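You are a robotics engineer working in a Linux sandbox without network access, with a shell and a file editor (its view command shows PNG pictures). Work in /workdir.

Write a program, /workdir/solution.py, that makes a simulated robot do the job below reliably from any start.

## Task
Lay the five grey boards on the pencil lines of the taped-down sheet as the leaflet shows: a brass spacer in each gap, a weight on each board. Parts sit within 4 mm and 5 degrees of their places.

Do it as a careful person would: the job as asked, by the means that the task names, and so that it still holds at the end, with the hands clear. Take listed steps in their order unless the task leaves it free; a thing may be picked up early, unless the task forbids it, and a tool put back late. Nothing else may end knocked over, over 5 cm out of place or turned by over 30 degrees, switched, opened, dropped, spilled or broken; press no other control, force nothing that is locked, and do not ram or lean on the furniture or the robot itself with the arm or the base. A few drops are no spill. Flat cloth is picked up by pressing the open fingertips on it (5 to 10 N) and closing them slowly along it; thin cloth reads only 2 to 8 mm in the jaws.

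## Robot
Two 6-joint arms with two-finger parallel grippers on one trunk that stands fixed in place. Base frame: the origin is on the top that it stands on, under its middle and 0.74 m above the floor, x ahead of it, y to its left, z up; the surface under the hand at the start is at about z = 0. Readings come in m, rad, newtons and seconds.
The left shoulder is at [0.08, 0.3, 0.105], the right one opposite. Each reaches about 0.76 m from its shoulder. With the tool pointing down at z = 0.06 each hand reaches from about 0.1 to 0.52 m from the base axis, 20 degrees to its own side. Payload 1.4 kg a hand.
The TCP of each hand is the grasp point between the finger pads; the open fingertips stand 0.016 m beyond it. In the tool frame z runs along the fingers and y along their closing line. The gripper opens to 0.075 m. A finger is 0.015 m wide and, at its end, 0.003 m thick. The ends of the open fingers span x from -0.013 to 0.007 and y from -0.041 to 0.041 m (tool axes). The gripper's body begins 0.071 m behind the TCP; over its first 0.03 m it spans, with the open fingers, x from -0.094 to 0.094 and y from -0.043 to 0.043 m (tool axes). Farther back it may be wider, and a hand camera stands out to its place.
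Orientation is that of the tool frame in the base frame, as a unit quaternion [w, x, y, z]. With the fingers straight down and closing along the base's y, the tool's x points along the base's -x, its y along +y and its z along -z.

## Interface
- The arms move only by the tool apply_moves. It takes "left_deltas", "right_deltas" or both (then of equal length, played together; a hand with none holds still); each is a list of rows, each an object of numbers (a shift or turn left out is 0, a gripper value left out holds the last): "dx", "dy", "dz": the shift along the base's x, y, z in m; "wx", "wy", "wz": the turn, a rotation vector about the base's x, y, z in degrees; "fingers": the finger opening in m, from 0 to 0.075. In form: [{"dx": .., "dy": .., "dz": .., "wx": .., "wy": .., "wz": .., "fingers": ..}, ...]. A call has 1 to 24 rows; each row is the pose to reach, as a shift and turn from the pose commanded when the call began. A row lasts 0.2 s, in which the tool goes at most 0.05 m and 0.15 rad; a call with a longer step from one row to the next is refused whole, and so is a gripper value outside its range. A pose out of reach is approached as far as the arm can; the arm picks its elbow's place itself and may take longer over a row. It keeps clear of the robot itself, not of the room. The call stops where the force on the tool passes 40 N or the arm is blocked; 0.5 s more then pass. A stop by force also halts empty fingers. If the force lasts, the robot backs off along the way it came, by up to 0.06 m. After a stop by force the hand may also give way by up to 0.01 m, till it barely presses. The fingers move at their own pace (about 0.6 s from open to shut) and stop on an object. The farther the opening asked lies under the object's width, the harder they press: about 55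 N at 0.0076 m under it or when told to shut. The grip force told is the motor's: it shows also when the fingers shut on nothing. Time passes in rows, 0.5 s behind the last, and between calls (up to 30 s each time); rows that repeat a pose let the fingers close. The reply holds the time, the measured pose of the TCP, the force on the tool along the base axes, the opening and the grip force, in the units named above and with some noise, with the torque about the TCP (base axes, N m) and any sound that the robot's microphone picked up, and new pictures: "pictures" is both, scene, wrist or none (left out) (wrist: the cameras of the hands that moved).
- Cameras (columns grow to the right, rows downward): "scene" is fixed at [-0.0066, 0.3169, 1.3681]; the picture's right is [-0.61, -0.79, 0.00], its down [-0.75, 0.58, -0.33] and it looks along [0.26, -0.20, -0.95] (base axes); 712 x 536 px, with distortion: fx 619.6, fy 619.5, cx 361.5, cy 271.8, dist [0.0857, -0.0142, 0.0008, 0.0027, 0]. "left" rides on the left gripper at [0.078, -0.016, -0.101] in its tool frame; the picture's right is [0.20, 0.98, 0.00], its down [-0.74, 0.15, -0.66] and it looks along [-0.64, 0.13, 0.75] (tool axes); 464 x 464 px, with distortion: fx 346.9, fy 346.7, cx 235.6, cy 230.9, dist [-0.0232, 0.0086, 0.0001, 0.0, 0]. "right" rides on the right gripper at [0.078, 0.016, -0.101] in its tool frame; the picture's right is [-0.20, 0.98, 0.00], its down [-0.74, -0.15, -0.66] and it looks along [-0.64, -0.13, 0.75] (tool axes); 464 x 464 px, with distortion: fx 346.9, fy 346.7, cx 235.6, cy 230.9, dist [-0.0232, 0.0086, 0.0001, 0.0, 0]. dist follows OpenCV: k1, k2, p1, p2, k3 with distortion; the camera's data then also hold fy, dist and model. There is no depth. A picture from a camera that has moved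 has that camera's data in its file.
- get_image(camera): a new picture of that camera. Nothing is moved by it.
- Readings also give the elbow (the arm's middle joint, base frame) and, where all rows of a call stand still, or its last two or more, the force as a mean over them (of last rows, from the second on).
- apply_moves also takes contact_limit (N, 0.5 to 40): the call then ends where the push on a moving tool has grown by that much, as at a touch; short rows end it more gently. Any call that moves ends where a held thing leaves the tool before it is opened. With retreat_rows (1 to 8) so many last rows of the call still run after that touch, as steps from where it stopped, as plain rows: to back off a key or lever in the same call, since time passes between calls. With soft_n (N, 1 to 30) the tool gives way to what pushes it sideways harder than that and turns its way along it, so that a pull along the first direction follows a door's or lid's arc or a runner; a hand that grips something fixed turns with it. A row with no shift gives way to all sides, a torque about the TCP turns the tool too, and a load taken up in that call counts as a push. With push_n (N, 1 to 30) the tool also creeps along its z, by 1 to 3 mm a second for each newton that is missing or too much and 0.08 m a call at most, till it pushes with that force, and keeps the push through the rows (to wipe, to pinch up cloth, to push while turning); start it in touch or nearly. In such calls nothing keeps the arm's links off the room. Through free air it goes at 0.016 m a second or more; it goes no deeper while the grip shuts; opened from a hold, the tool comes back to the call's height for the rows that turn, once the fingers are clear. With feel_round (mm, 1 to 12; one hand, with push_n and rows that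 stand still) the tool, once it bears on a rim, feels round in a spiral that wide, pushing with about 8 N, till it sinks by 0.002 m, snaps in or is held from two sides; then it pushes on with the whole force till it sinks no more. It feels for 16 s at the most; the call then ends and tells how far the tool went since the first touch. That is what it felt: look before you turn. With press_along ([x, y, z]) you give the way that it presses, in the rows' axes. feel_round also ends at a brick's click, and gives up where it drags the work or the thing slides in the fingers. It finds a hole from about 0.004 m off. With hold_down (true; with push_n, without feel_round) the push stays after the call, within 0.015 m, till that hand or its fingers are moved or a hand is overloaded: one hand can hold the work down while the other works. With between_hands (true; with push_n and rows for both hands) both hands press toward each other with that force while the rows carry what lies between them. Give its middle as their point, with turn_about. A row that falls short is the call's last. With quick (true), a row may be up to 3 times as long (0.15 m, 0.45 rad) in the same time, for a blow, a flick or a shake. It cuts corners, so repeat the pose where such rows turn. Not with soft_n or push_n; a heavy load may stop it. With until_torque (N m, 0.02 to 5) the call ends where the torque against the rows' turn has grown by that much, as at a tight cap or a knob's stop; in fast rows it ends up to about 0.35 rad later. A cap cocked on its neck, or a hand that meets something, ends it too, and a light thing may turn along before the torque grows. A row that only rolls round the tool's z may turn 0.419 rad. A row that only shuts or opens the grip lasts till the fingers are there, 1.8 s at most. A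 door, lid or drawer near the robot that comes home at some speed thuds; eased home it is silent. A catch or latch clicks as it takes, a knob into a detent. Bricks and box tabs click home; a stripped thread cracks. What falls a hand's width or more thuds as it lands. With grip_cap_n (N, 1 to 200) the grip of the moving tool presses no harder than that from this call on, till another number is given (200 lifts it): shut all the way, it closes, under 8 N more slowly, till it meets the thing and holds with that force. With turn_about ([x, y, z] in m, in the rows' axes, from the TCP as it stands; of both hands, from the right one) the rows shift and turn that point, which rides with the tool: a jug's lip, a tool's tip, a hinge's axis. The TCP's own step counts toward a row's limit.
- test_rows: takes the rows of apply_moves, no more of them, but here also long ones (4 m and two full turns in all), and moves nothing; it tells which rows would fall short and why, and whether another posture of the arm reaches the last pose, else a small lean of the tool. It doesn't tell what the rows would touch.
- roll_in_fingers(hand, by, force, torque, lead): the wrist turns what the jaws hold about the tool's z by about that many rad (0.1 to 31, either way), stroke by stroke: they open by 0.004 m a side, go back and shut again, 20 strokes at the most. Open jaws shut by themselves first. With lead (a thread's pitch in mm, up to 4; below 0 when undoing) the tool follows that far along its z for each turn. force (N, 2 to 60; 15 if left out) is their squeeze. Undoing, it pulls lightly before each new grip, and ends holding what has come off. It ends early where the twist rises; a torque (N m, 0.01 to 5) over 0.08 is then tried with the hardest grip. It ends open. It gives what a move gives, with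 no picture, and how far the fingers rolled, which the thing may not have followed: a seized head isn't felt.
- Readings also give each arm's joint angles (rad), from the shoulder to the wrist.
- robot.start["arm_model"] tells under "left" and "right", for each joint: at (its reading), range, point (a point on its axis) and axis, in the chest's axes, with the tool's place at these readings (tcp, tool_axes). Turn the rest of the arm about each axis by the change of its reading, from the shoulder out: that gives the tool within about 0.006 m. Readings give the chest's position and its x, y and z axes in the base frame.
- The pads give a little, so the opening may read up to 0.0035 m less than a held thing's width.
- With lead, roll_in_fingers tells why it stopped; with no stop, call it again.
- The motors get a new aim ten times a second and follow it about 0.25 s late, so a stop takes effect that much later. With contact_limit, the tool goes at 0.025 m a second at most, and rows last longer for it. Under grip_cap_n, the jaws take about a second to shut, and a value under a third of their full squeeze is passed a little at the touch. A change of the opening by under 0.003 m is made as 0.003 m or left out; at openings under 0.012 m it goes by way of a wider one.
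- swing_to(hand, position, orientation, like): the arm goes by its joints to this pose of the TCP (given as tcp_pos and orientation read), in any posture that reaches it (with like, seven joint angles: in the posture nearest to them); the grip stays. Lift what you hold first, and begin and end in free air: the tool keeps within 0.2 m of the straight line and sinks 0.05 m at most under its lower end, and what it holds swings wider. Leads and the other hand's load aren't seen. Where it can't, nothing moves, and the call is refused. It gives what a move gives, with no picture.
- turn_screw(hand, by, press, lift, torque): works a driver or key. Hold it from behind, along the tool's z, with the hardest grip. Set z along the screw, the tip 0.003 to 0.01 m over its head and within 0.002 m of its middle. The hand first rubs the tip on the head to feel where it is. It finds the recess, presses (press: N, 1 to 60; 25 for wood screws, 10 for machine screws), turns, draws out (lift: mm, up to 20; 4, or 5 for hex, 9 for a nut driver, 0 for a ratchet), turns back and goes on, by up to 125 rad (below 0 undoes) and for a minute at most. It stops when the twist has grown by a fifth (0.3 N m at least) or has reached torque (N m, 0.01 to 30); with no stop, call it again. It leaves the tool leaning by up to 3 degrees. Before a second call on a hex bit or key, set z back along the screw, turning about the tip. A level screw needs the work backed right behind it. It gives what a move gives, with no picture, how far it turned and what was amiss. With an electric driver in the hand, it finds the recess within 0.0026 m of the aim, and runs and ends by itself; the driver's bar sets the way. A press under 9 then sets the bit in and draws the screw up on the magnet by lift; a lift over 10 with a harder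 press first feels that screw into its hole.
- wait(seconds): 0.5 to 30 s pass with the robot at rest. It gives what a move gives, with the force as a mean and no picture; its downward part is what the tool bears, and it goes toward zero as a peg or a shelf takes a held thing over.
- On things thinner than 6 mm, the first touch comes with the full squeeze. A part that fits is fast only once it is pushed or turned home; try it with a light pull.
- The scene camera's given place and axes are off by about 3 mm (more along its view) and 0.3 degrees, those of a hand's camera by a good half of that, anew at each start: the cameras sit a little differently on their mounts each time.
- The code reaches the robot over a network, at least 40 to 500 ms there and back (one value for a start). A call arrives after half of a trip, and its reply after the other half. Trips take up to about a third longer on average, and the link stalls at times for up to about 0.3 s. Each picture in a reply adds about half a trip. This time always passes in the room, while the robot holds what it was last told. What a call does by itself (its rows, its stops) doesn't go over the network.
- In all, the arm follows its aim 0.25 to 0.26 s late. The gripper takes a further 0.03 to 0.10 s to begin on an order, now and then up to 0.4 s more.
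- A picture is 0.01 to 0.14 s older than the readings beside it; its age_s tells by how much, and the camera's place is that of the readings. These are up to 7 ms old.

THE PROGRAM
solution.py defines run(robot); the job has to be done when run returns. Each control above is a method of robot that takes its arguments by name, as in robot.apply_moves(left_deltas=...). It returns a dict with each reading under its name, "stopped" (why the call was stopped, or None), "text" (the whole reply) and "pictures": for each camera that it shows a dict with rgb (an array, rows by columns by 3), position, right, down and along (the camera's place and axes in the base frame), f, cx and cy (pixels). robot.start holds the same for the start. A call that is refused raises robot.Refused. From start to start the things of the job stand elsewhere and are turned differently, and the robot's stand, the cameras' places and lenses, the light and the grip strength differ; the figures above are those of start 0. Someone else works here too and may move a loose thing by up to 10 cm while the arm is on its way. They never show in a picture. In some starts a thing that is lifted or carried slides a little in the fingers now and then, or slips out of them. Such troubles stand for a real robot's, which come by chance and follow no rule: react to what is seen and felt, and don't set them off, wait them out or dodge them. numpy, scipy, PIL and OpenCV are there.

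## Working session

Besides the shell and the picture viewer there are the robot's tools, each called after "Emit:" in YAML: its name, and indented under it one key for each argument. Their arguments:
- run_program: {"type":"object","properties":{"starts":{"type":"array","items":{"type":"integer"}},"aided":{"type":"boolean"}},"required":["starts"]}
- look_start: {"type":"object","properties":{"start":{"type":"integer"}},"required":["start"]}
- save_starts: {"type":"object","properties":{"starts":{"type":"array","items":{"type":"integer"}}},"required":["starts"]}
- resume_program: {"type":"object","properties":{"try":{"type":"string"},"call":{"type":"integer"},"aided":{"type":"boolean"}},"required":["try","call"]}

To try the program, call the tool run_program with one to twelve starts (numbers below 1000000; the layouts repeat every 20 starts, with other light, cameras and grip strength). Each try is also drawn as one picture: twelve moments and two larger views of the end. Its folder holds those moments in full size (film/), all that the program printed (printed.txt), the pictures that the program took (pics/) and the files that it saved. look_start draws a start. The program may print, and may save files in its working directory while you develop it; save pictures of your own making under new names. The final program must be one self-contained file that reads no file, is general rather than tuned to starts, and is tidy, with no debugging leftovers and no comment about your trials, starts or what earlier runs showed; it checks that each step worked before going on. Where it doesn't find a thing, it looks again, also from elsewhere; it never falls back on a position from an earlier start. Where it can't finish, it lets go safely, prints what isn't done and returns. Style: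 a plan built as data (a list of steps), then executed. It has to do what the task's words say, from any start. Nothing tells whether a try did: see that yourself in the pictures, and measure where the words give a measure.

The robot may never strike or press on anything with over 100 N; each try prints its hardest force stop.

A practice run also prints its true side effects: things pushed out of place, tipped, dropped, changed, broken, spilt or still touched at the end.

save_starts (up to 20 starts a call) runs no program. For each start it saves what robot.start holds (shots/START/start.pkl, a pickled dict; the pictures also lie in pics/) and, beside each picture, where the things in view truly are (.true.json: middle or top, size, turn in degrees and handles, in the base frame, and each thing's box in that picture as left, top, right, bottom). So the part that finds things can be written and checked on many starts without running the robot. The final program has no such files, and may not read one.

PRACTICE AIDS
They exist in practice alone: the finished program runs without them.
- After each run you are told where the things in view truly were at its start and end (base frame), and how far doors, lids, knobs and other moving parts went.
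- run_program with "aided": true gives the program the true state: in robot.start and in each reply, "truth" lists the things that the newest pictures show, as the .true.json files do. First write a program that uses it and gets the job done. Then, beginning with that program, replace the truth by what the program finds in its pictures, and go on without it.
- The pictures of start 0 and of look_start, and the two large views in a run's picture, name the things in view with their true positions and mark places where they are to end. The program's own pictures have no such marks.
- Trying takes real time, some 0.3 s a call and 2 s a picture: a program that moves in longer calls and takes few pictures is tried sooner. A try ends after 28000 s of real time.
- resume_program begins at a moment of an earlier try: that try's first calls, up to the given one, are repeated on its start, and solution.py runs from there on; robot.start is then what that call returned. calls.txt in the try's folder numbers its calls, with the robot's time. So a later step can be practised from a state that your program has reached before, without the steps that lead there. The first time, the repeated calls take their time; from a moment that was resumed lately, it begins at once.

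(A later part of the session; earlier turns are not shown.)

Emit:
run_program:
  starts: [300,301,302,303,304,305,306,307]

```text
start 300: the program ran to its end; ended at 1333 s after 560 calls; force stops 0; side effects: none; picture: runs/045_start300/film.png
truly, at the start (base frame, m): grey floor board middle [0.515, -0.3, 0.061], turned 0.0 degrees; long wall board middle [0.47, 0.391, 0.021], turned -90.0 degrees; long wall board middle [0.472, 0.3, 0.021], turned -92.0 degrees; short wall board middle [0.316, 0.389, 0.021], turned -95.0 degrees; short wall board middle [0.315, 0.306, 0.021], turned -92.0 degrees; brass spacer middle [0.366, -0.197, 0.019], turned 102.0 degrees; brass spacer middle [0.35, -0.116, 0.012], turned -90.0 degrees; brass spacer middle [0.25, -0.217, 0.016], turned -139.0 degrees; large iron weight middle [0.442, -0.179, 0.022], turned 1.0 degrees; small iron weight middle [0.383, -0.362, 0.022], turned 47.0 degrees; small iron weight middle [0.441, -0.283, 0.022], turned -69.0 degrees; small iron weight middle [0.589, -0.29, 0.022], turned -124.0 degrees; six-sided bottom board middle [0.33, -0.475, 0.059], turned -180.0 degrees; pressing pad middle [0.465, -0.475, 0.015], turned -90.0 degrees; leaflet middle [0.648, 0.078, 0.133], turned -91.0 degrees; small wall board middle [0.382, -0.615, 0.029], turned -90.0 degrees
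truly, at the end (base frame, m): grey floor board middle [0.375, 0.06, 0.013], turned -90.0 degrees; long wall board middle [0.375, 0.148, 0.013], turned -90.0 degrees; long wall board middle [0.373, -0.028, 0.013], turned -90.0 degrees; short wall board middle [0.277, 0.06, 0.013], turned 180.0 degrees; short wall board middle [0.471, 0.061, 0.013], turned 0.0 degrees; brass spacer middle [0.442, 0.058, 0.024], turned -180.0 degrees; brass spacer middle [0.375, 0.002, 0.024], turned -90.0 degrees; brass spacer middle [0.373, 0.119, 0.024], turned 90.0 degrees; brass spacer middle [0.307, 0.059, 0.024], turned 180.0 degrees; large iron weight middle [0.375, 0.06, 0.036], turned 14.0 degrees; small iron weight middle [0.373, 0.148, 0.036], turned 149.0 degrees; small iron weight middle [0.275, 0.06, 0.036], turned -29.0 degrees; small iron weight middle [0.475, 0.061, 0.036], turned 4.0 degrees; small iron weight middle [0.374, -0.029, 0.036], turned -120.0 degrees; six-sided bottom board middle [0.33, -0.475, 0.059], turned -180.0 degrees; small wall board middle [0.31, -0.615, 0.029], turned -90.0 degrees
All steps are done.

start 301: the program ran to its end; ended at 1640 s after 791 calls; force stops 0; side effects: none; picture: runs/045_start301/film.png
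truly, at the start (base frame, m): grey floor board middle [0.515, -0.2, 0.061], turned 0.0 degrees; long wall board middle [0.471, 0.483, 0.021], turned -89.0 degrees; long wall board middle [0.472, 0.41, 0.021], turned -90.0 degrees; short wall board middle [0.324, 0.492, 0.021], turned -88.0 degrees; short wall board middle [0.32, 0.401, 0.021], turned -73.0 degrees; brass spacer middle [0.644, -0.084, 0.012], turned 133.0 degrees; brass spacer middle [0.233, -0.162, 0.012], turned 80.0 degrees; brass spacer middle [0.351, -0.05, 0.021], turned -109.0 degrees; brass spacer middle [0.201, -0.232, 0.012], turned 51.0 degrees; large iron weight middle [0.168, -0.078, 0.022], turned -25.0 degrees; small iron weight middle [0.589, -0.249, 0.022], turned 68.0 degrees; small iron weight middle [0.325, -0.279, 0.022], turned -2.0 degrees; small iron weight middle [0.184, 0.05, 0.022], turned -151.0 degrees; small iron weight middle [0.421, -0.224, 0.022], turned 63.0 degrees; six-sided bottom board middle [0.33, -0.375, 0.059], turned -180.0 degrees; pressing pad middle [0.465, -0.375, 0.015], turned -90.0 degrees
truly, at the end (base frame, m): grey floor board middle [0.375, 0.159, 0.013], turned -90.0 degrees; long wall board middle [0.375, 0.246, 0.013], turned -90.0 degrees; long wall board middle [0.375, 0.071, 0.013], turned -90.0 degrees; short wall board middle [0.277, 0.16, 0.013], turned 180.0 degrees; short wall board middle [0.471, 0.159, 0.013], turned -179.0 degrees; brass spacer middle [0.307, 0.159, 0.024], turned 180.0 degrees; brass spacer middle [0.375, 0.217, 0.024], turned 90.0 degrees; brass spacer middle [0.443, 0.159, 0.024], turned 0.0 degrees; brass spacer middle [0.376, 0.101, 0.024], turned 89.0 degrees; large iron weight middle [0.375, 0.16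, 0.036], turned -20.0 degrees; small iron weight middle [0.375, 0.25, 0.036], turned 90.0 degrees; small iron weight middle [0.276, 0.162, 0.036], turned 103.0 degrees; small iron weight middle [0.474, 0.16, 0.036], turned 37.0 degrees; small iron weight middle [0.374, 0.07, 0.036], turned 84.0 degrees; small wall board middle [0.31, -0.515, 0.029], turned -90.0 degrees; six-sided bottom board middle [0.33, -0.375, 0.059], turned -180.0 degrees
lay small weight (left): the small weight is not where it was thought to be
lay small weight (left): the right hand is held up by something
All steps are done.

start 302: the program ran to its end; ended at 1619 s after 672 calls; force stops 0; side effects: none; picture: runs/045_start302/film.png
truly, at the start (base frame, m): grey floor board middle [0.515, -0.2, 0.061], turned 0.0 degrees; long wall board middle [0.472, 0.49, 0.021], turned -88.0 degrees; long wall board middle [0.472, 0.4, 0.021], turned -92.0 degrees; short wall board middle [0.322, 0.49, 0.021], turned -91.0 degrees; short wall board middle [0.327, 0.396, 0.021], turned -92.0 degrees; brass spacer middle [0.442, -0.244, 0.012], turned 53.0 degrees; brass spacer middle [0.11, -0.135, 0.012], turned 141.0 degrees; brass spacer middle [0.297, -0.018, 0.014], turned -100.0 degrees; brass spacer middle [0.212, -0.037, 0.012], turned -44.0 degrees; large iron weight middle [0.492, -0.059, 0.022], turned -100.0 degrees; small iron weight middle [0.408, -0.137, 0.022], turned -115.0 degrees; small iron weight middle [0.623, -0.248, 0.022], turned -71.0 degrees; small iron weight middle [0.128, -0.009, 0.022], turned 86.0 degrees; six-sided bottom board middle [0.33, -0.375, 0.059], turned -180.0 degrees; pressing pad middle [0.465, -0.375, 0.015], turned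 -90.0 degrees; small wall board middle [0.382, -0.515, 0.029], turned -90.0 degrees
truly, at the end (base frame, m): grey floor board middle [0.374, 0.159, 0.013], turned -90.0 degrees; long wall board middle [0.375, 0.246, 0.013], turned -90.0 degrees; long wall board middle [0.376, 0.074, 0.013], turned -90.0 degrees; short wall board middle [0.276, 0.159, 0.013], turned 179.0 degrees; short wall board middle [0.472, 0.16, 0.013], turned 180.0 degrees; brass spacer middle [0.304, 0.161, 0.024], turned 180.0 degrees; brass spacer middle [0.374, 0.217, 0.024], turned -90.0 degrees; brass spacer middle [0.376, 0.102, 0.024], turned -90.0 degrees; brass spacer middle [0.444, 0.159, 0.024], turned 0.0 degrees; large iron weight middle [0.373, 0.162, 0.036], turned -104.0 degrees; small iron weight middle [0.374, 0.25, 0.036], turned -115.0 degrees; small iron weight middle [0.275, 0.16, 0.036], turned -177.0 degrees; small iron weight middle [0.376, 0.07, 0.036], turned -51.0 degrees; small iron weight middle [0.474, 0.16, 0.036], turned -55.0 degrees; small wall board middle [0.31, -0.515, 0.029], turned -90.0 degrees; six-sided bottom board middle [0.33, -0.375, 0.059], turned -180.0 degrees
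lay spacer (right): the spacer is not where it was thought to be
lay spacer (right): the spacer cannot be set down as it is held
All steps are done.

start 303: the program ran to its end; ended at 1511 s after 737 calls; force stops 0; side effects: none; picture: runs/045_start303/film.png
truly, at the start (base frame, m): grey floor board middle [0.515, -0.2, 0.061], turned 0.0 degrees; long wall board middle [0.472, 0.49, 0.021], turned -88.0 degrees; long wall board middle [0.472, 0.4, 0.021], turned -92.0 degrees; short wall board middle [0.314, 0.492, 0.021], turned -85.0 degrees; short wall board middle [0.313, 0.405, 0.021], turned -87.0 degrees; brass spacer middle [0.147, -0.164, 0.012], turned 87.0 degrees; brass spacer middle [0.367, -0.034, 0.013], turned -141.0 degrees; brass spacer middle [0.266, -0.148, 0.019], turned 103.0 degrees; brass spacer middle [0.625, -0.176, 0.012], turned 168.0 degrees; large iron weight middle [0.529, -0.09, 0.022], turned -96.0 degrees; small iron weight middle [0.457, -0.061, 0.022], turned 68.0 degrees; small iron weight middle [0.399, -0.266, 0.022], turned -40.0 degrees; small iron weight middle [0.189, -0.11, 0.022], turned -151.0 degrees; small iron weight middle [0.437, -0.118, 0.022], turned 15.0 degrees; six-sided bottom board middle [0.33, -0.375, 0.059], turned -180.0 degrees; pressing pad middle [0.465, -0.375, 0.015], turned -90.0 degrees
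truly, at the end (base frame, m): grey floor board middle [0.376, 0.161, 0.013], turned -90.0 degrees; long wall board middle [0.374, 0.248, 0.013], turned -90.0 degrees; long wall board middle [0.375, 0.074, 0.013], turned -90.0 degrees; short wall board middle [0.276, 0.16, 0.013], turned 180.0 degrees; short wall board middle [0.474, 0.161, 0.013], turned -180.0 degrees; brass spacer middle [0.306, 0.16, 0.024], turned 180.0 degrees; brass spacer middle [0.376, 0.219, 0.024], turned -91.0 degrees; brass spacer middle [0.446, 0.16, 0.024], turned 179.0 degrees; brass spacer middle [0.375, 0.103, 0.024], turned -90.0 degrees; large iron weight middle [0.375, 0.163, 0.036], turned -76.0 degrees; small iron weight middle [0.374, 0.249, 0.036], turned 71.0 degrees; small iron weight middle [0.377, 0.071, 0.036], turned -1.0 degrees; small iron weight middle [0.473, 0.161, 0.036], turned 43.0 degrees; small iron weight middle [0.277, 0.162, 0.036], turned 35.0 degrees; small wall board middle [0.31, -0.515, 0.029], turned -90.0 degrees; six-sided bottom board middle [0.33, -0.375, 0.059], turned -180.0 degrees
lay spacer (near): the spacer cannot be set down as it is held
lay small weight (far): the small weight is not where it was thought to be
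All steps are done.

start 304: the program ran to its end; ended at 1145 s after 528 calls; force stops 0; side effects: none; picture: runs/045_start304/film.png
truly, at the start (base frame, m): grey floor board middle [0.465, -0.35, 0.061], turned 0.0 degrees; long wall board middle [0.419, 0.344, 0.021], turned -92.0 degrees; long wall board middle [0.422, 0.25, 0.021], turned -92.0 degrees; short wall board middle [0.279, 0.346, 0.021], turned -87.0 degrees; short wall board middle [0.279, 0.243, 0.021], turned -88.0 degrees; brass spacer middle [0.425, -0.226, 0.012], turned 3.0 degrees; brass spacer middle [0.522, -0.235, 0.012], turned 149.0 degrees; brass spacer middle [0.539, -0.342, 0.012], turned 83.0 degrees; brass spacer middle [0.399, -0.409, 0.012], turned -1.0 degrees; large iron weight middle [0.367, -0.282, 0.022], turned 84.0 degrees; small iron weight middle [0.154, -0.211, 0.022], turned 126.0 degrees; small iron weight middle [0.621, -0.322, 0.022], turned -77.0 degrees; small iron weight middle [0.623, -0.231, 0.022], turned 63.0 degrees; small iron weight middle [0.158, -0.375, 0.022], turned 100.0 degrees; pressing pad middle [0.415, -0.525, 0.015], turned -90.0 degrees; six-sided bottom board middle [0.28, -0.525, 0.059], turned -180.0 degrees
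truly, at the end (base frame, m): grey floor board middle [0.326, 0.011, 0.013], turned -90.0 degrees; long wall board middle [0.325, 0.097, 0.013], turned -90.0 degrees; long wall board middle [0.325, -0.076, 0.013], turned -90.0 degrees; short wall board middle [0.228, 0.011, 0.013], turned -180.0 degrees; short wall board middle [0.423, 0.01, 0.013], turned 180.0 degrees; brass spacer middle [0.325, -0.047, 0.024], turned -89.0 degrees; brass spacer middle [0.394, 0.01, 0.024], turned -180.0 degrees; brass spacer middle [0.256, 0.01, 0.024], turned -180.0 degrees; brass spacer middle [0.327, 0.069, 0.024], turned 90.0 degrees; large iron weight middle [0.326, 0.011, 0.036], turned 91.0 degrees; small iron weight middle [0.423, 0.012, 0.036], turned -83.0 degrees; small iron weight middle [0.324, -0.078, 0.036], turned -73.0 degrees; small iron weight middle [0.326, 0.1, 0.036], turned -1.0 degrees; six-sided bottom board middle [0.28, -0.525, 0.059], turned -180.0 degrees; small wall board middle [0.26, -0.665, 0.029], turned -90.0 degrees; small wall board middle [0.296, -0.665, 0.029], turned -90.0 degrees
All steps are done.

start 305: the program ran to its end; ended at 1532 s after 720 calls; force stops 0; side effects: none; picture: runs/045_start305/film.png
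truly, at the start (base frame, m): grey floor board middle [0.515, -0.1, 0.061], turned 0.0 degrees; long wall board middle [0.469, 0.592, 0.021], turned -86.0 degrees; long wall board middle [0.472, 0.498, 0.021], turned -89.0 degrees; short wall board middle [0.324, 0.586, 0.021], turned -89.0 degrees; short wall board middle [0.332, 0.495, 0.021], turned -92.0 degrees; brass spacer middle [0.661, 0.024, 0.012], turned -96.0 degrees; brass spacer middle [0.155, -0.17, 0.012], turned -157.0 degrees; brass spacer middle [0.64, -0.135, 0.012], turned -9.0 degrees; brass spacer middle [0.411, 0.017, 0.012], turned 88.0 degrees; large iron weight middle [0.501, 0.053, 0.022], turned -92.0 degrees; small iron weight middle [0.397, -0.131, 0.022], turned 11.0 degrees; small iron weight middle [0.403, -0.056, 0.022], turned 72.0 degrees; small iron weight middle [0.114, 0.004, 0.022], turned 17.0 degrees; small iron weight middle [0.45, -0.189, 0.022], turned -170.0 degrees; six-sided bottom board middle [0.33, -0.275, 0.059], turned -180.0 degrees; pressing pad middle [0.465, -0.275, 0.015], turned -90.0 degrees
truly, at the end (base frame, m): grey floor board middle [0.374, 0.259, 0.013], turned -90.0 degrees; long wall board middle [0.375, 0.345, 0.013], turned -90.0 degrees; long wall board middle [0.375, 0.172, 0.013], turned -90.0 degrees; short wall board middle [0.276, 0.26, 0.013], turned 0.0 degrees; short wall board middle [0.472, 0.259, 0.013], turned 0.0 degrees; brass spacer middle [0.305, 0.26, 0.024], turned 180.0 degrees; brass spacer middle [0.374, 0.317, 0.024], turned -90.0 degrees; brass spacer middle [0.374, 0.2, 0.024], turned 90.0 degrees; brass spacer middle [0.444, 0.26, 0.024], turned 180.0 degrees; large iron weight middle [0.376, 0.26, 0.036],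 turned -65.0 degrees; small iron weight middle [0.375, 0.172, 0.036], turned 12.0 degrees; small iron weight middle [0.374, 0.349, 0.036], turned 86.0 degrees; small iron weight middle [0.476, 0.258, 0.036], turned 133.0 degrees; small iron weight middle [0.276, 0.26, 0.036], turned -85.0 degrees; small wall board middle [0.31, -0.415, 0.029], turned -90.0 degrees; small wall board middle [0.346, -0.415, 0.029], turned -90.0 degrees
lay large weight (middle): the large weight is not where it was thought to be
lay spacer (near): the spacer cannot be set down as it is held
All steps are done.

start 306: the program ran to its end; ended at 1069 s after 512 calls; force stops 0; side effects: none; picture: runs/045_start306/film.png
truly, at the start (base frame, m): grey floor board middle [0.365, -0.2, 0.061], turned 0.0 degrees; long wall board middle [0.322, 0.49, 0.021], turned -88.0 degrees; long wall board middle [0.322, 0.4, 0.021], turned -92.0 degrees; short wall board middle [0.172, 0.49, 0.021], turned -91.0 degrees; short wall board middle [0.167, 0.406, 0.021], turned -83.0 degrees; brass spacer middle [0.258, -0.115, 0.012], turned 83.0 degrees; brass spacer middle [0.302, -0.195, 0.012], turned 178.0 degrees; brass spacer middle [-0.03, -0.193, 0.012], turned -155.0 degrees; brass spacer middle [0.417, -0.3, 0.012], turned 19.0 degrees; large iron weight middle [0.522, -0.161, 0.022], turned 145.0 degrees; small iron weight middle [0.485, -0.067, 0.022], turned -138.0 degrees; small iron weight middle [0.303, -0.271, 0.022], turned 32.0 degrees; small iron weight middle [0.276, -0.032, 0.022], turned 95.0 degrees; small iron weight middle [0.396, -0.101, 0.022], turned -77.0 degrees; leaflet middle [0.501, 0.193, 0.133], turned -90.0 degrees; pressing pad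 middle [0.315, -0.375, 0.015], turned -90.0 degrees
truly, at the end (base frame, m): grey floor board middle [0.225, 0.159, 0.013], turned -90.0 degrees; long wall board middle [0.225, 0.248, 0.013], turned -91.0 degrees; long wall board middle [0.225, 0.072, 0.013], turned -90.0 degrees; short wall board middle [0.127, 0.16, 0.013], turned 180.0 degrees; short wall board middle [0.323, 0.16, 0.013], turned 180.0 degrees; brass spacer middle [0.226, 0.219, 0.024], turned 90.0 degrees; brass spacer middle [0.293, 0.159, 0.024], turned -180.0 degrees; brass spacer middle [0.157, 0.16, 0.024], turned 0.0 degrees; brass spacer middle [0.225, 0.1, 0.024], turned 91.0 degrees; large iron weight middle [0.225, 0.162, 0.036], turned -168.0 degrees; small iron weight middle [0.225, 0.072, 0.036], turned 42.0 degrees; small iron weight middle [0.324, 0.158, 0.036], turned 111.0 degrees; small iron weight middle [0.226, 0.249, 0.036], turned 3.0 degrees; small wall board middle [0.16, -0.515, 0.029], turned -90.0 degrees; six-sided bottom board middle [0.18, -0.375, 0.059], turned -180.0 degrees; small wall board middle [0.196, -0.515, 0.029], turned -90.0 degrees
All steps are done.

start 307: the program ran to its end; ended at 1166 s after 533 calls; force stops 0; side effects: none; picture: runs/045_start307/film.png
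truly, at the start (base frame, m): grey floor board middle [0.465, -0.15, 0.061], turned 0.0 degrees; long wall board middle [0.429, 0.533, 0.021], turned -86.0 degrees; long wall board middle [0.419, 0.451, 0.021], turned -96.0 degrees; short wall board middle [0.279, 0.535, 0.021], turned -84.0 degrees; short wall board middle [0.272, 0.45, 0.021], turned -87.0 degrees; brass spacer middle [0.171, 0.037, 0.012], turned -100.0 degrees; brass spacer middle [0.152, -0.081, 0.012], turned 55.0 degrees; brass spacer middle [0.549, -0.101, 0.012], turned -123.0 degrees; large iron weight middle [0.438, -0.038, 0.022], turned -102.0 degrees; small iron weight middle [0.372, -0.147, 0.022], turned -1.0 degrees; small iron weight middle [0.35, 0.018, 0.022], turned 8.0 degrees; small iron weight middle [0.29, -0.219, 0.022], turned 168.0 degrees; pressing pad middle [0.415, -0.325, 0.015], turned -90.0 degrees; six-sided bottom board middle [0.28, -0.325, 0.059], turned -180.0 degrees; small wall board middle [0.404, -0.465, 0.029], turned -90.0 degrees; small wall board middle [0.368, -0.465, 0.029], turned -90.0 degrees
truly, at the end (base frame, m): grey floor board middle [0.325, 0.21, 0.013], turned -90.0 degrees; long wall board middle [0.325, 0.297, 0.013], turned -90.0 degrees; long wall board middle [0.326, 0.122, 0.013], turned -90.0 degrees; short wall board middle [0.226, 0.21, 0.013], turned 0.0 degrees; short wall board middle [0.423, 0.211, 0.013], turned -180.0 degrees; brass spacer middle [0.323, 0.268, 0.024], turned 90.0 degrees; brass spacer middle [0.395, 0.212, 0.024], turned 180.0 degrees; brass spacer middle [0.323, 0.152, 0.024], turned -91.0 degrees; brass spacer middle [0.255, 0.211, 0.024], turned 1.0 degrees; large iron weight middle [0.325, 0.209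, 0.036], turned -105.0 degrees; small iron weight middle [0.326, 0.121, 0.036], turned 28.0 degrees; small iron weight middle [0.325, 0.298, 0.036], turned -119.0 degrees; small iron weight middle [0.423, 0.209, 0.036], turned 23.0 degrees; small iron weight middle [0.226, 0.211, 0.036], turned 147.0 degrees; small wall board middle [0.26, -0.465, 0.029], turned -90.0 degrees; small wall board middle [0.296, -0.465, 0.029], turned -90.0 degrees
All steps are done.
```

View /workdir/runs/045_start304/film.png

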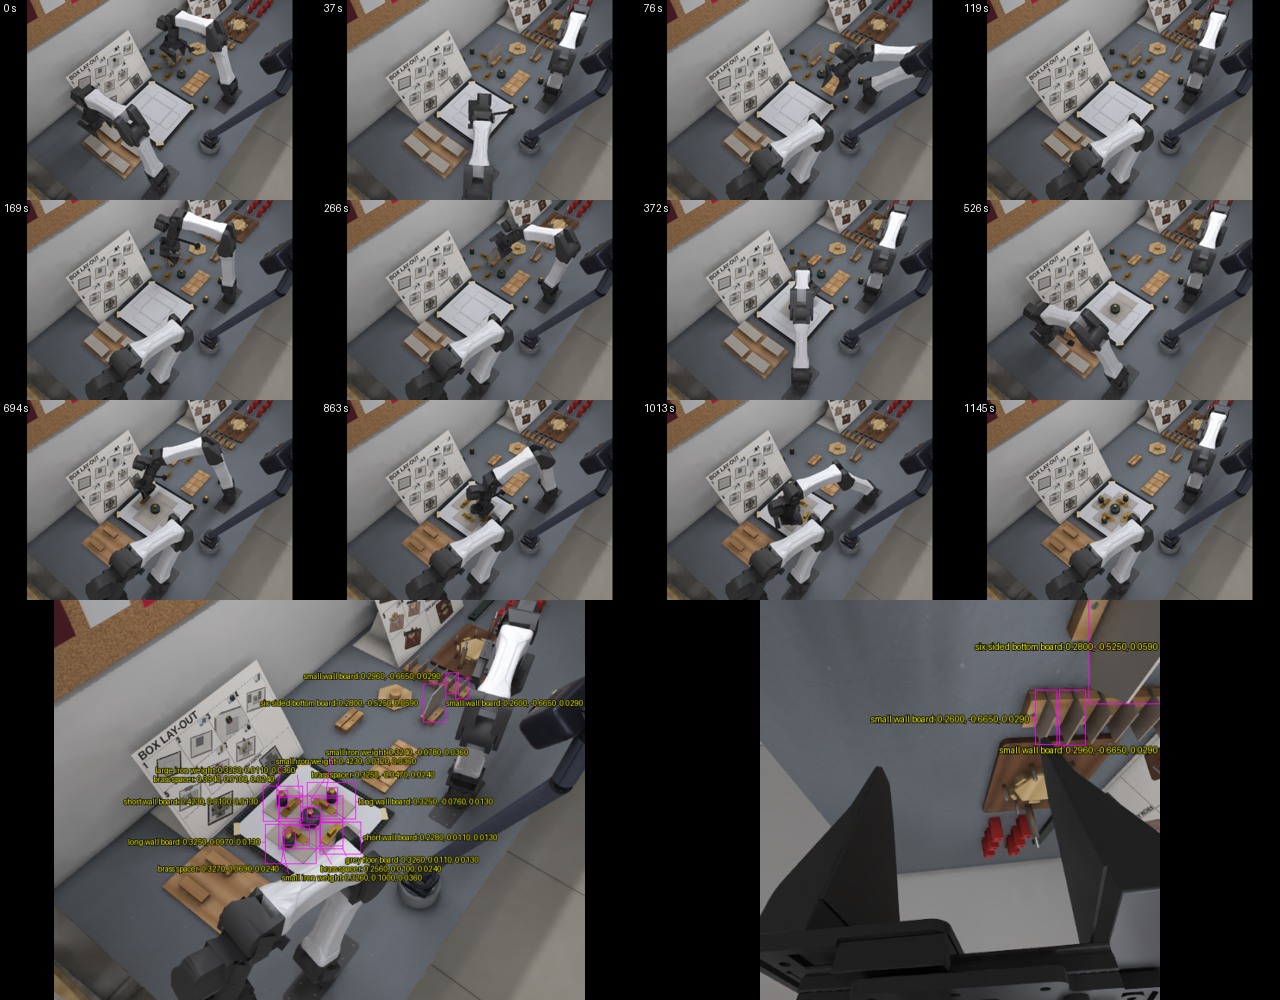

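View /workdir/runs/045_start306/film.png

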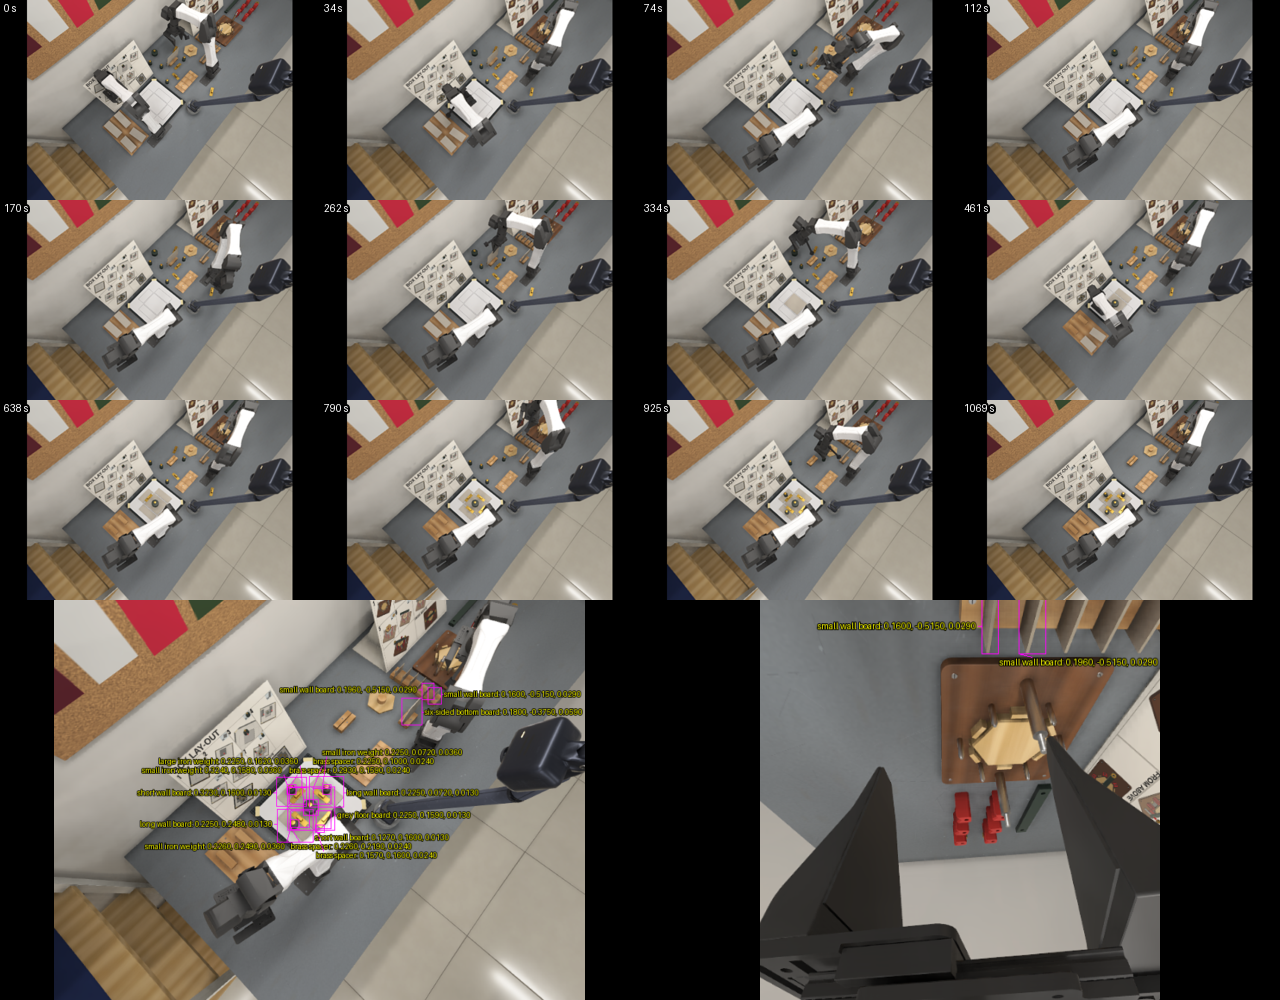

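```bash
cd /workdir && ls runs/045_start304 && ls runs/045_start304/film && cat t74.py && ls runs | tail -50 | tr '\n' ' '
```

```text
calls.txt
film
film.png
pics
printed.txt
solution.py
00_0s.png
01_37s.png
02_76s.png
03_119s.png
04_169s.png
05_266s.png
06_372s.png
07_526s.png
08_694s.png
09_863s.png
10_1013s.png
11_1145s.png
from dl import *
import os,dl
runs=[r for r in sorted(os.listdir('runs')) if r[:3] in sys.argv[1:] and os.path.exists(f'runs/{r}/data.pkl')]
steps=[s for s in PLAN if isinstance(s,Lay)]
print(' '*12,' '.join('%7s'%(s.kind.name[0]+s.kind.name.split()[-1][:2]+SIDES[s.side][0]) for s in steps)); A=[]
for run in runs:
    d=data(run); n=int(run.split('start')[1]); L=Layout(shift(*SHEETS[n%20],SHEET_HEIGHT)); W=toworld(d['sheet'],n); row=[]
    if sum(l for _,_,l in d['things'])<13: continue
    for s in steps:
        P=L.place(s); want=bbmid(Thing(s.kind,P)); t=None
        for e in d['views'][::-1]:
            c=[t for t in e['truth'] or [] if KN.get(t['name']) is s.kind and length(np.array(t['centre'])-want)<.012]
            if c: t=c[0]; break
        if t is None: row.append('      -'); continue
        m=min((carried(inverse(W),bbmid(Thing(s.kind,p))) for nm,p,l in d['things'] if nm==s.kind.name),key=lambda m:length(m-want))
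        e=(np.array(t['centre'])-want)*1e3; row.append('%3.1f/%3.1f'%(length(e[:2]),length((m-want)[:2])*1e3)); A.append((steps.index(s),*(e@P[:3,:3])[:2]))
    print(run,' '.join(row)); dl._D.clear()
A=np.array(A)
for nm,f in(('mean along',lambda a:a[:,1].mean()),('sd along',lambda a:a[:,1].std()),('mean out',lambda a:a[:,2].mean()),('sd out',lambda a:a[:,2].std())): print('%12s'%nm,' '.join('%7.1f'%f(A[A[:,0]==i]) for i in range(14)))
036_start207 036_start210 036_start219 036_start233 036_start236 036_start246 037_start200 037_start202 037_start210 037_start220 037_start229 037_start235 037_start241 037_start258 038_start223 038_start226 038_start228 038_start232 038_start234 038_start239 038_start251 038_start257 039_start232 040_start201 040_start203 040_start205 040_start206 040_start209 040_start211 040_start213 040_start216 041_start213 042_start213 043_start212 043_start214 043_start218 043_start222 043_start224 043_start230 043_start240 043_start247 044_start240 045_start300 045_start301 045_start302 045_start303 045_start304 045_start305 045_start306 045_start307 
```

```bash
cd /workdir && export OMP_NUM_THREADS=1 && ls runs/*/data.pkl | wc -l; timeout 550 python t74.py 037 038 040 043 2>&1 | tail -40
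```

```text
129
                fbom    lwem    lwar    lwal    swaf    swan    sspf    sspl    sspr    sspn    swef    swel    swer    swen
037_start200 1.0/1.7 1.0/0.7 1.0/1.4 2.2/1.7 2.0/3.2 0.0/0.6 1.0/1.3 2.2/1.2 2.0/1.7 1.4/1.4 0.0/0.1 1.4/1.5 2.2/1.8 1.0/0.7
037_start202 1.0/1.5 1.0/0.9 2.0/1.7 2.0/2.2 1.0/0.6 2.0/2.4 1.0/0.6 2.2/2.6 3.2/2.9 2.8/2.1 2.0/1.6 2.2/2.0 1.0/1.3 1.0/0.4
037_start210 1.0/0.5 0.0/0.4 2.2/2.7 0.0/0.1 3.2/2.0 2.0/2.1 3.0/2.9 0.0/0.2 1.4/1.7 1.0/1.2 1.4/1.7 0.0/0.3 0.0/0.8 3.2/2.7
037_start220 1.0/1.5 1.0/0.8 2.0/1.8 1.0/0.9 1.4/2.1 1.0/1.7 1.0/1.5 1.0/2.2 2.0/2.0 1.0/1.9 2.0/2.1 1.4/1.2 1.0/1.1 2.0/2.4
037_start229 1.4/1.6 1.4/1.1 2.0/2.5 1.4/1.5 1.0/0.9 2.0/1.2 2.2/2.1 0.0/0.8 1.4/1.7 1.4/1.8 1.4/1.8 0.0/0.5 1.4/1.4 1.0/1.1
037_start235 1.0/1.6 2.2/1.7 2.0/1.8 0.0/0.8 2.0/2.0 2.0/2.4 1.0/1.1 2.0/2.1 1.4/1.5 2.2/2.2 2.0/2.5 1.0/2.0 1.0/0.8 2.8/3.0
037_start241 0.0/0.6 1.0/1.0 1.0/1.2 1.0/1.3 2.2/2.6 2.0/1.0 1.0/1.7 0.0/0.0 1.4/1.0 2.2/2.0 1.0/1.5 1.0/1.1 1.0/1.0 2.2/2.4
037_start258 0.0/0.9 0.0/0.2 2.2/2.5 1.4/1.7 3.0/2.7 2.2/1.9 2.2/1.7 1.0/0.6 3.0/2.6 1.4/1.0 1.4/1.7 0.0/0.4 1.4/1.3 2.0/2.1
038_start223 2.2/2.3 1.0/0.8 2.2/1.8 1.0/1.5 1.0/0.7 3.0/2.8 1.4/0.5 2.8/3.1 2.0/1.7 2.2/2.2 1.0/0.7 1.4/1.9 1.0/1.5 0.0/0.8
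038_start226 2.0/1.6 2.0/1.7 3.0/3.0 1.0/1.2 2.0/1.9 1.0/2.1 2.2/1.4 2.2/2.3 1.4/2.0 1.0/0.8 0.0/0.6 0.0/0.5 1.0/0.9 3.2/2.5
038_start228 1.0/1.1 1.0/0.5 1.4/1.3 1.4/1.5 0.0/0.9 3.0/3.1 3.0/2.7 1.0/0.6 0.0/0.3 1.4/1.8 0.0/1.2 3.2/2.9 1.4/1.7 0.0/0.5
038_start234 1.0/0.0 1.4/1.5 2.2/1.9 3.0/2.6 2.0/2.4 3.0/3.0 1.0/1.4 1.0/0.6 1.4/1.2 3.2/2.6 1.0/0.7 1.0/1.5 0.0/0.5 2.2/1.8
038_start239 1.4/2.0 1.0/0.8 2.2/2.0 2.2/2.6 1.0/1.8 2.2/2.8 1.4/1.2 2.2/1.9 1.0/0.6 1.4/1.9 1.0/1.3 1.4/1.6 2.2/2.1 2.0/2.1
038_start251 1.0/1.4 1.4/1.1 1.0/1.0 2.2/2.0 2.0/2.2 2.2/1.4 2.2/1.9 1.0/1.5 0.0/0.6 1.0/1.0 2.0/1.9 1.0/0.5 1.4/2.1 2.8/2.7
038_start257 0.0/1.0 1.0/1.3 2.0/2.2 2.0/2.5 1.4/2.1 1.4/1.5 0.0/0.3 2.0/1.7 2.2/2.3 0.0/0.4 1.0/1.2 0.0/0.6 1.0/1.2 2.0/2.0
040_start201 1.0/1.5 0.0/0.4 1.4/1.4 1.4/1.9 3.2/2.8 1.0/0.8 2.8/2.0 1.0/1.8 2.2/1.5 0.0/1.3 1.4/1.5 2.2/2.1 1.4/1.4 1.0/0.5
040_start203 1.0/1.2 3.2/2.8 2.0/1.9 1.4/1.6 2.0/1.3 1.0/1.0 2.0/1.6 1.0/1.9 1.0/1.0 1.0/0.4 2.2/2.2 1.4/1.0 1.0/0.6 1.0/0.8
040_start205 1.0/1.2 0.0/0.1 2.0/1.9 2.2/2.0 2.2/2.9 1.4/1.3 2.2/2.6 1.0/1.4 1.0/0.9 0.0/0.7 1.4/1.5 0.0/0.6 0.0/0.6 1.4/1.9
040_start206 1.4/1.6 1.0/0.9 2.2/2.0 1.0/0.6 2.2/2.6 2.2/0.4 1.0/0.9 1.4/0.8 0.0/0.7 1.4/1.2 2.0/1.5 0.0/0.0 1.4/2.1 2.2/2.0
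040_start209 1.0/1.4 1.4/1.8 2.0/2.3 0.0/0.9 2.2/2.2 3.2/2.2 2.2/1.6 1.0/0.4 1.4/1.7 1.0/2.0 2.0/1.8 1.4/1.8 1.0/0.7 1.4/1.9
040_start211 2.2/1.6 1.4/1.3 3.2/2.9 2.0/1.6 2.2/1.2 3.2/2.8 2.2/2.5 2.0/1.9 2.0/2.5 3.2/2.6 2.2/2.1 1.0/0.9 0.0/0.4 1.4/1.5
040_start216 1.4/1.3 0.0/0.5 1.0/1.3 1.0/0.8 1.0/1.5 2.2/3.0 1.4/2.1 0.0/0.3 0.0/0.8 3.0/3.1 1.4/1.2 1.0/0.8 0.0/0.2 1.0/0.8
043_start212 1.4/1.4 0.0/0.3 2.2/2.2 2.0/1.7 2.2/3.1 1.0/0.9 3.0/2.5 2.0/1.5 1.4/1.5 0.0/0.3 1.0/0.7 1.0/0.5 1.0/1.2 1.4/2.2
043_start214 1.4/1.1 1.0/1.5 1.4/1.4 1.0/0.9 2.2/3.0 1.0/1.4 3.2/2.3 1.4/1.5 1.0/1.3 2.2/2.3 1.0/1.5 2.2/2.7 1.4/1.5 1.0/0.6
043_start218 1.4/1.0 1.4/1.3 2.0/2.2 1.4/1.0 1.0/1.8 3.0/2.7 1.0/1.6 1.0/0.7 1.0/0.9 1.4/1.8 1.0/0.5 0.0/0.7 1.0/0.4 2.0/1.9
043_start222 1.0/0.8 2.0/1.8 3.2/2.8 1.0/0.6 2.0/2.3 2.2/2.5 2.0/1.7 1.4/0.9 1.4/2.3 2.0/2.3 2.2/2.4 1.0/1.0 1.0/0.9 1.0/1.1
043_start224 0.0/1.1 1.4/1.4 2.0/1.9 3.0/2.5 2.0/1.5 2.2/1.7 1.4/1.1 1.0/1.0 0.0/0.6 1.4/0.8 2.2/2.5 1.4/1.3 1.0/1.4 2.0/2.4
043_start230 1.4/1.5 2.8/2.1 1.4/1.9 2.2/2.1 2.8/2.7 3.0/2.9 2.0/2.0 1.4/1.8 1.0/1.1 2.2/2.1 1.0/0.9 2.2/2.2 1.0/1.8 3.0/2.8
043_start247 1.0/0.9 0.0/0.2 2.0/1.8 2.0/1.8 2.0/2.3 1.0/0.9 2.0/2.0 1.0/1.0 1.4/1.8 1.4/1.5 2.2/2.4 1.0/0.6 1.0/1.2 1.0/0.7
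  mean along    -0.2     0.0    -0.1    -0.4     0.1     0.1    -0.1     0.2    -0.1     0.4     0.2     0.1     0.1     0.8
    sd along     0.7     0.9     0.7     0.7     0.8     0.8     1.2     1.0     1.0     1.0     1.1     1.0     0.7     1.0
    mean out    -0.4     0.1     1.8     1.2     1.6     1.7     1.0     0.3     0.8     1.0     0.4    -0.1    -0.2    -0.2
      sd out     0.9     1.0     0.7     0.9     0.9     1.0     1.2     1.1     0.9     1.0     1.0     0.9     0.9     1.3
```

```bash
cd /workdir && cat src/p3_room.py
```

```text
# ---------------------------------------------------------------- shapes

@dataclass
class Solid:
    """An upright box or cylinder in a thing's frame; `size` is x, y (or diameter) and height."""
    size: tuple
    bottom: float = 0.0
    round: bool = False
    stuff: str = ""
    bevel: float = 0.0

    @cached_property
    def corners(self):
        x, y, height = self.size
        ring = (about(Z, np.arange(24) * 15 * DEG) @ X * x / 2 if self.round
                else grid([-x / 2, x / 2], [-y / 2, y / 2], [0]))
        return np.vstack([ring + self.bottom * Z, ring + (self.bottom + height) * Z])

    @cached_property
    def kernel(self):
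        """The corners of what is left when the surface is taken off as deep as the bevel."""
        size = np.array(self.size) - 2 * self.bevel
        return Solid(size, self.bottom + self.bevel, self.round).corners

    def distance(self, points):
        beyond = np.abs(points - (self.bottom + self.size[2] / 2) * Z) - np.array(self.size) / 2
        if self.round:
            beyond[..., :2] = (length(points[..., :2]) - self.size[0] / 2)[..., None] - [0, 1]
        return length(np.maximum(beyond, 0)) + np.minimum(beyond.max(-1), 0)


# Cross-sections of a finger: tool z, inner and outer face (from the pad), back and front edge.
FINGER = np.array([[16, 0, 3.2, -7.5, 6.5], [-13, 0.5, 8.5, -25, 6.5],
                   [-50, 3, 27, -68, 6], [-66, 4, 28, -88, 6]]) * MM
# Balls round the rest of the left hand, which the right one mirrors: tool x, y, z and radius.
HAND_BALLS = np.vstack([
    grid([-0.079, -0.056, -0.032, -0.009], np.linspace(-0.035, 0.035, 4), [-0.083], [0.016]),
    grid([-0.044], [0], [-0.115, -0.145, -0.175], [0.036]),
    [[0.02, 0, -0.112, 0.02], [0.05, -0.008, -0.112, 0.02], [0.083, -0.018, -0.108, 0.024]]])


def fingertips(tool, width):
    """The corners of the two fingertips."""
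    outer = width / 2 + FINGER[0, 2]
    return carried(tool, grid(FINGER[0, 3:], [-outer, outer], FINGER[0, :1]))


def finger_hulls(width):
    """Corners of convex pieces that make up the two fingers."""
    for sign in (-1, 1):
        sections = [grid([back, front], sign * (width / 2 + np.array([inner, outer])), [z])
                    for z, inner, outer, back, front in FINGER]
        yield from (np.vstack(pair) for pair in zip(sections, sections[1:]))


def hand_balls(side, width, stations=(16, 7, -3, -13, -25, -37, -50, -66)):
    """Balls (x, y, z, radius) on the hand; the farther from the tips, the more margin."""
    balls = [HAND_BALLS * [1, side, 1, 1]]
    for z in np.array(stations) * MM:
        inner, outer, back, front = (np.interp(-z, -FINGER[:, 0], c) for c in FINGER.T[1:])
        across = np.linspace(back, front, int((front - back) / 0.016) + 2)
        faces = width / 2 + np.array([inner, outer])
        balls.append(grid(across, np.r_[-faces, faces], [z], [0.04 * (FINGER[0, 0] - z)]))
    return np.vstack(balls)


def own_gap(arm, joints, balls):
    """How far balls on a hand keep from the shoulder and the upper arm that carry it."""
    tools, places, _ = forward(arm.side, joints)
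    points, shoulder, elbow = carried(tools, balls[:, :3]), places[:, None, 1], places[:, None, 2]
    away = np.minimum(from_segment(points, shoulder, elbow) - 0.032,
                      length(points - shoulder) - 0.045)
    return (away - balls[:, 3]).min(1)


def balls_on(hulls):
    """Points (x, y, z, 0) on the corners of hulls and midway between them."""
    corners = [hull[::len(hull) // 16 + 1] for hull in hulls]
    points = np.vstack([(hull[:, None] + hull)[np.triu_indices(len(hull))] / 2 for hull in corners])
    cells = np.unique(np.rint(points / 0.012), axis=0, return_index=True)[1]
    return np.c_[points[cells], np.zeros(len(cells))]


# ---------------------------------------------------------------- the room

SHEET_HEIGHT, PAPER, MAT = 0.012, 0.29, 0.32
MAT_BLOCK = Solid((MAT, MAT, 0.1), -0.1)
# The table's edges as seen from the sheet; walls and shelves may stand at the far and left ones.
TABLE_NEAR, TABLE_FAR, TABLE_LEFT = -0.44, 0.375, 0.55
WALL_BLOCK = Solid((2, 2, 2), -1)
STAND_POST = Solid((0.08, 0.08, 1.4), round=True)
ARM_BASE = [Solid((0.1, 0.1, 0.14), round=True), Solid((0.085, 0.205, 0.035))]
CELL, ROOM_CORNER, ROOM_CELLS = 0.01, np.array([-0.15, -0.75, 0.055]), (105, 151, 30)
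LOW_CLUTTER, TALL_CLUTTER = 0.13, 0.3
FIXTURES = 0.04  # holders and racks up to this high may stand anywhere on the table
TOUCH = 1000


class Room:
    """What the arms have to keep clear of: known things, and space not yet seen to be free."""

    def __init__(self, sheet, arms, white=None):
        self.sheet, self.things = sheet, []
        self.mat = [carried(sheet, rectangle(MAT, MAT))]  # its hull
        self.places = []  # things as they are to lie in the end
        self.snags = np.zeros((0, 3))  # where the fingers have failed to take hold
        self.white = white  # the paper's colour in the scene camera's pictures
        self.fixed = [(sheet, MAT_BLOCK), (np.eye(4), STAND_POST)]
        self.fixed += [(sheet @ shift(TABLE_FAR + 1, 0, 0), WALL_BLOCK),
                       (sheet @ shift(0, TABLE_LEFT + 1.02, 0), WALL_BLOCK)]
        self.fixed += [(arm.foot, solid) for arm in arms for solid in ARM_BASE]
        cells = ROOM_CORNER + CELL * grid(*map(np.arange, ROOM_CELLS))
        beyond = carried(inverse(sheet), cells)[:, 0] > MAT / 2
        low = cells[:, 2] < np.where(beyond, TALL_CLUTTER, LOW_CLUTTER)
        self.full = (low & (self.ground(cells) == 0)).reshape(ROOM_CELLS)

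    def ground(self, points):
        """The height of the table or the sheet under points."""
        local = carried(inverse(self.sheet), points)
        return SHEET_HEIGHT * (np.abs(local[..., :2]).max(-1) < MAT / 2)

    def clear_away(self, free):
        """Take cells out of the unseen space, and with them all that would float above them."""
        self.full[self.full] = ~free
        self.full = np.logical_and.accumulate(self.full, axis=2)
        self.__dict__.pop("depth", None)

    @property
    def unseen(self):
        return ROOM_CORNER + CELL * np.argwhere(self.full)

    @cached_property
    def depth(self):
        """How deep each cell lies in unseen space (below zero: how far from it)."""
        return CELL * np.where(self.full, ndimage.distance_transform_edt(self.full) - 0.5,
                               0.5 - ndimage.distance_transform_edt(~self.full))

    def clearance(self, points, ignore=None):
        """How far points keep from the table and from all that is known."""
        solids = self.fixed + [(thing.pose, solid) for thing in self.things
                               if thing is not ignore for solid in thing.kind.solids]
        least = points[..., 2].copy()
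        low, high = points.min(-2), points.max(-2)
        for frame, solid in solids:
            place = frame[:3, 3]
            near = length(place - np.clip(place, low, high)) < length(solid.size) + 0.06
            away = solid.distance(carried(inverse(frame), points[near]))
            least[near] = np.minimum(least[near], away)
        return least

    def intrusion(self, points, radii):
        """How far sets of balls reach into unseen space, with a margin."""
        cells = np.moveaxis((points - ROOM_CORNER) / CELL, -1, 0)
        depth = ndimage.map_coordinates(self.depth, cells, order=1, mode="nearest")
        under = np.maximum(ROOM_CORNER[2] - 0.03 - points[..., 2], 0)
        return np.maximum(depth - under + radii + 0.006, 0).max(-1)

    def risk(self, arm, joints, width, load=(), ignore=None, margin=0.02, floor=0.0):
        """A cost for each of some postures; it is over TOUCH where the arm would touch."""
        balls = np.vstack([hand_balls(arm.side, width), *load])
        tools, places, axes = forward(arm.side, arm.true_joints(joints, 0.0, arm.errors))
        places = carried(arm.stand(arm.errors), places)
        elbow, knuckle, wrist = (places[:, None, i] for i in (2, 3, 4))
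        links = np.hstack([knuckle + np.linspace(0, 1, 6)[:, None] * (elbow - knuckle),
                           wrist + 0.07 * arm.side * axes[:, None, 4]])
        points = np.hstack([carried(arm.stand(arm.errors) @ tools, balls[:, :3]), links])
        depths, radii = np.vstack([balls[:, 2:], [[-1, 0.04]] * 7]).T
        other_arm = carried(arm.foot, forward(arm.side, rest_posture(arm))[1][1:3]) * [1, -1, 1]
        berths = radii + np.where(depths < -0.15, 0.075, 0.05)
        other_gap = (from_segment(points, *other_arm) - berths).min(1)
        away, tips = self.clearance(points, ignore) - radii, depths > -0.02
        gaps = np.stack([away[:, tips].min(1) / (0.4 * margin), away[:, ~tips].min(1) / margin,
                         np.minimum(own_gap(arm, joints, balls) / 0.04, other_gap / 0.05)])
        lowest = np.maximum(floor, FIXTURES * (depths < -0.045) * (self.ground(points) == 0))
        lowness = np.maximum(lowest + radii - points[..., 2], 0).max(1)
        inward = 0.135 - length((wrist[:, 0] - arm.foot[:3, 3])[:, :2])  # there it errs the most
        return ([20, 20, 40] @ np.clip(1 - gaps, 0, 2) ** 2 + TOUCH * (gaps.min(0) < 0)
                + 1000 * (self.intrusion(points, radii) + lowness) + 200 * inward.clip(0))


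# ---------------------------------------------------------------- ways through the room

TUCKED = np.array([-32, 114, 84, 90, 0]) * DEG  # drawn in like this, an arm swings past the post


def raised(arm, joints, rise):
    """A posture above this one; the tool tilts and draws in or out as far as the arm demands."""
    tool = arm.tool_at(joints)
    out = unit((tool[:3, 3] - arm.foot[:3, 3]) * [1, 1, 0])
    tilt, back = grid(np.arange(0, 61, 6) * DEG, np.arange(-4, 8) * 0.02).T
    steps = np.hstack([np.outer(tilt, np.cross(out, Z)), rise * Z - np.outer(back, out)])
    postures, slack = arm.solve(nudged(tool, steps))
    cramp = np.maximum(0.02 - own_gap(arm, postures, hand_balls(arm.side, arm.width)), 0)
    costs = tilt + 8 * np.abs(back) + 40 * cramp + 100 * (slack < 0.05)
    return postures[costs.argmin()] if slack.max() > 0.05 else joints


def best_way(room, arm, goal, width):
    """The lowest clear path of joint readings to a posture, and its cost."""
    load = balls_on(arm.holding.hulls(inverse(arm.tool))) if arm.holding else ()
    ends = np.array([arm.joints, goal])
    heights = arm.tool_at(ends)[:, 2, 3]

    def risk(joints):
        return room.risk(arm, joints, width, load, arm.holding, floor=0.05)

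    at_ends, options = risk(ends), []
    for level in (0, 0.085, 0.115, 0.15, 0.2, 0.26, 0.33):
        if level and level <= heights.min():
            continue
        above = [raised(arm, joints, level - height) if level > height else joints
                 for joints, height in zip(ends, heights)]
        for detour in ([], [rest_posture(arm, 20 * DEG)], [[end[0], *TUCKED] for end in ends]):
            corners = np.array([ends[0], above[0], *detour, above[1], goal])
            samples = np.vstack([np.linspace(a, b, int(np.abs(b - a).max() / 0.04) + 2)
                                 for a, b in zip(corners, corners[1:])])
            risks = risk(samples)
            excused = at_ends * np.exp(-(length(samples[:, None] - ends) / 0.25) ** 4)
            excess = np.maximum(risks - excused.max(1), 0).max()
            steps = length(np.diff(corners, axis=0))
            cost = excess + risks.mean() + 10 * level + 5 * len(detour)
            options.append((cost, corners[1:][steps > 0]))
            if excess < 5:
                break
        if options[-1][0] < 10 * level + 1:
            break
    return min(options, key=lambda option: option[0])


def travel(room, arm, goal, fingers=None):
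    cost, path = best_way(room, arm, goal, max(arm.width, fingers or 0))
    if cost > 0.9 * TOUCH:
        raise NoWay(f"the {arm.name} arm has no clear way")
    if len(path):
        arm.trim = arm.trim / 2
        arm.follow(path, fingers=fingers)


def rest_posture(arm, bearing=75 * DEG):
    """The arm drawn in, with the hand high and turned out to its own side."""
    outward = about(Z, bearing * arm.side)
    tool = pose(outward @ about(Y, -25 * DEG) @ DOWN, outward @ [0.2, 0, 0.23])
    return backward(arm.side, tool)[0]
```

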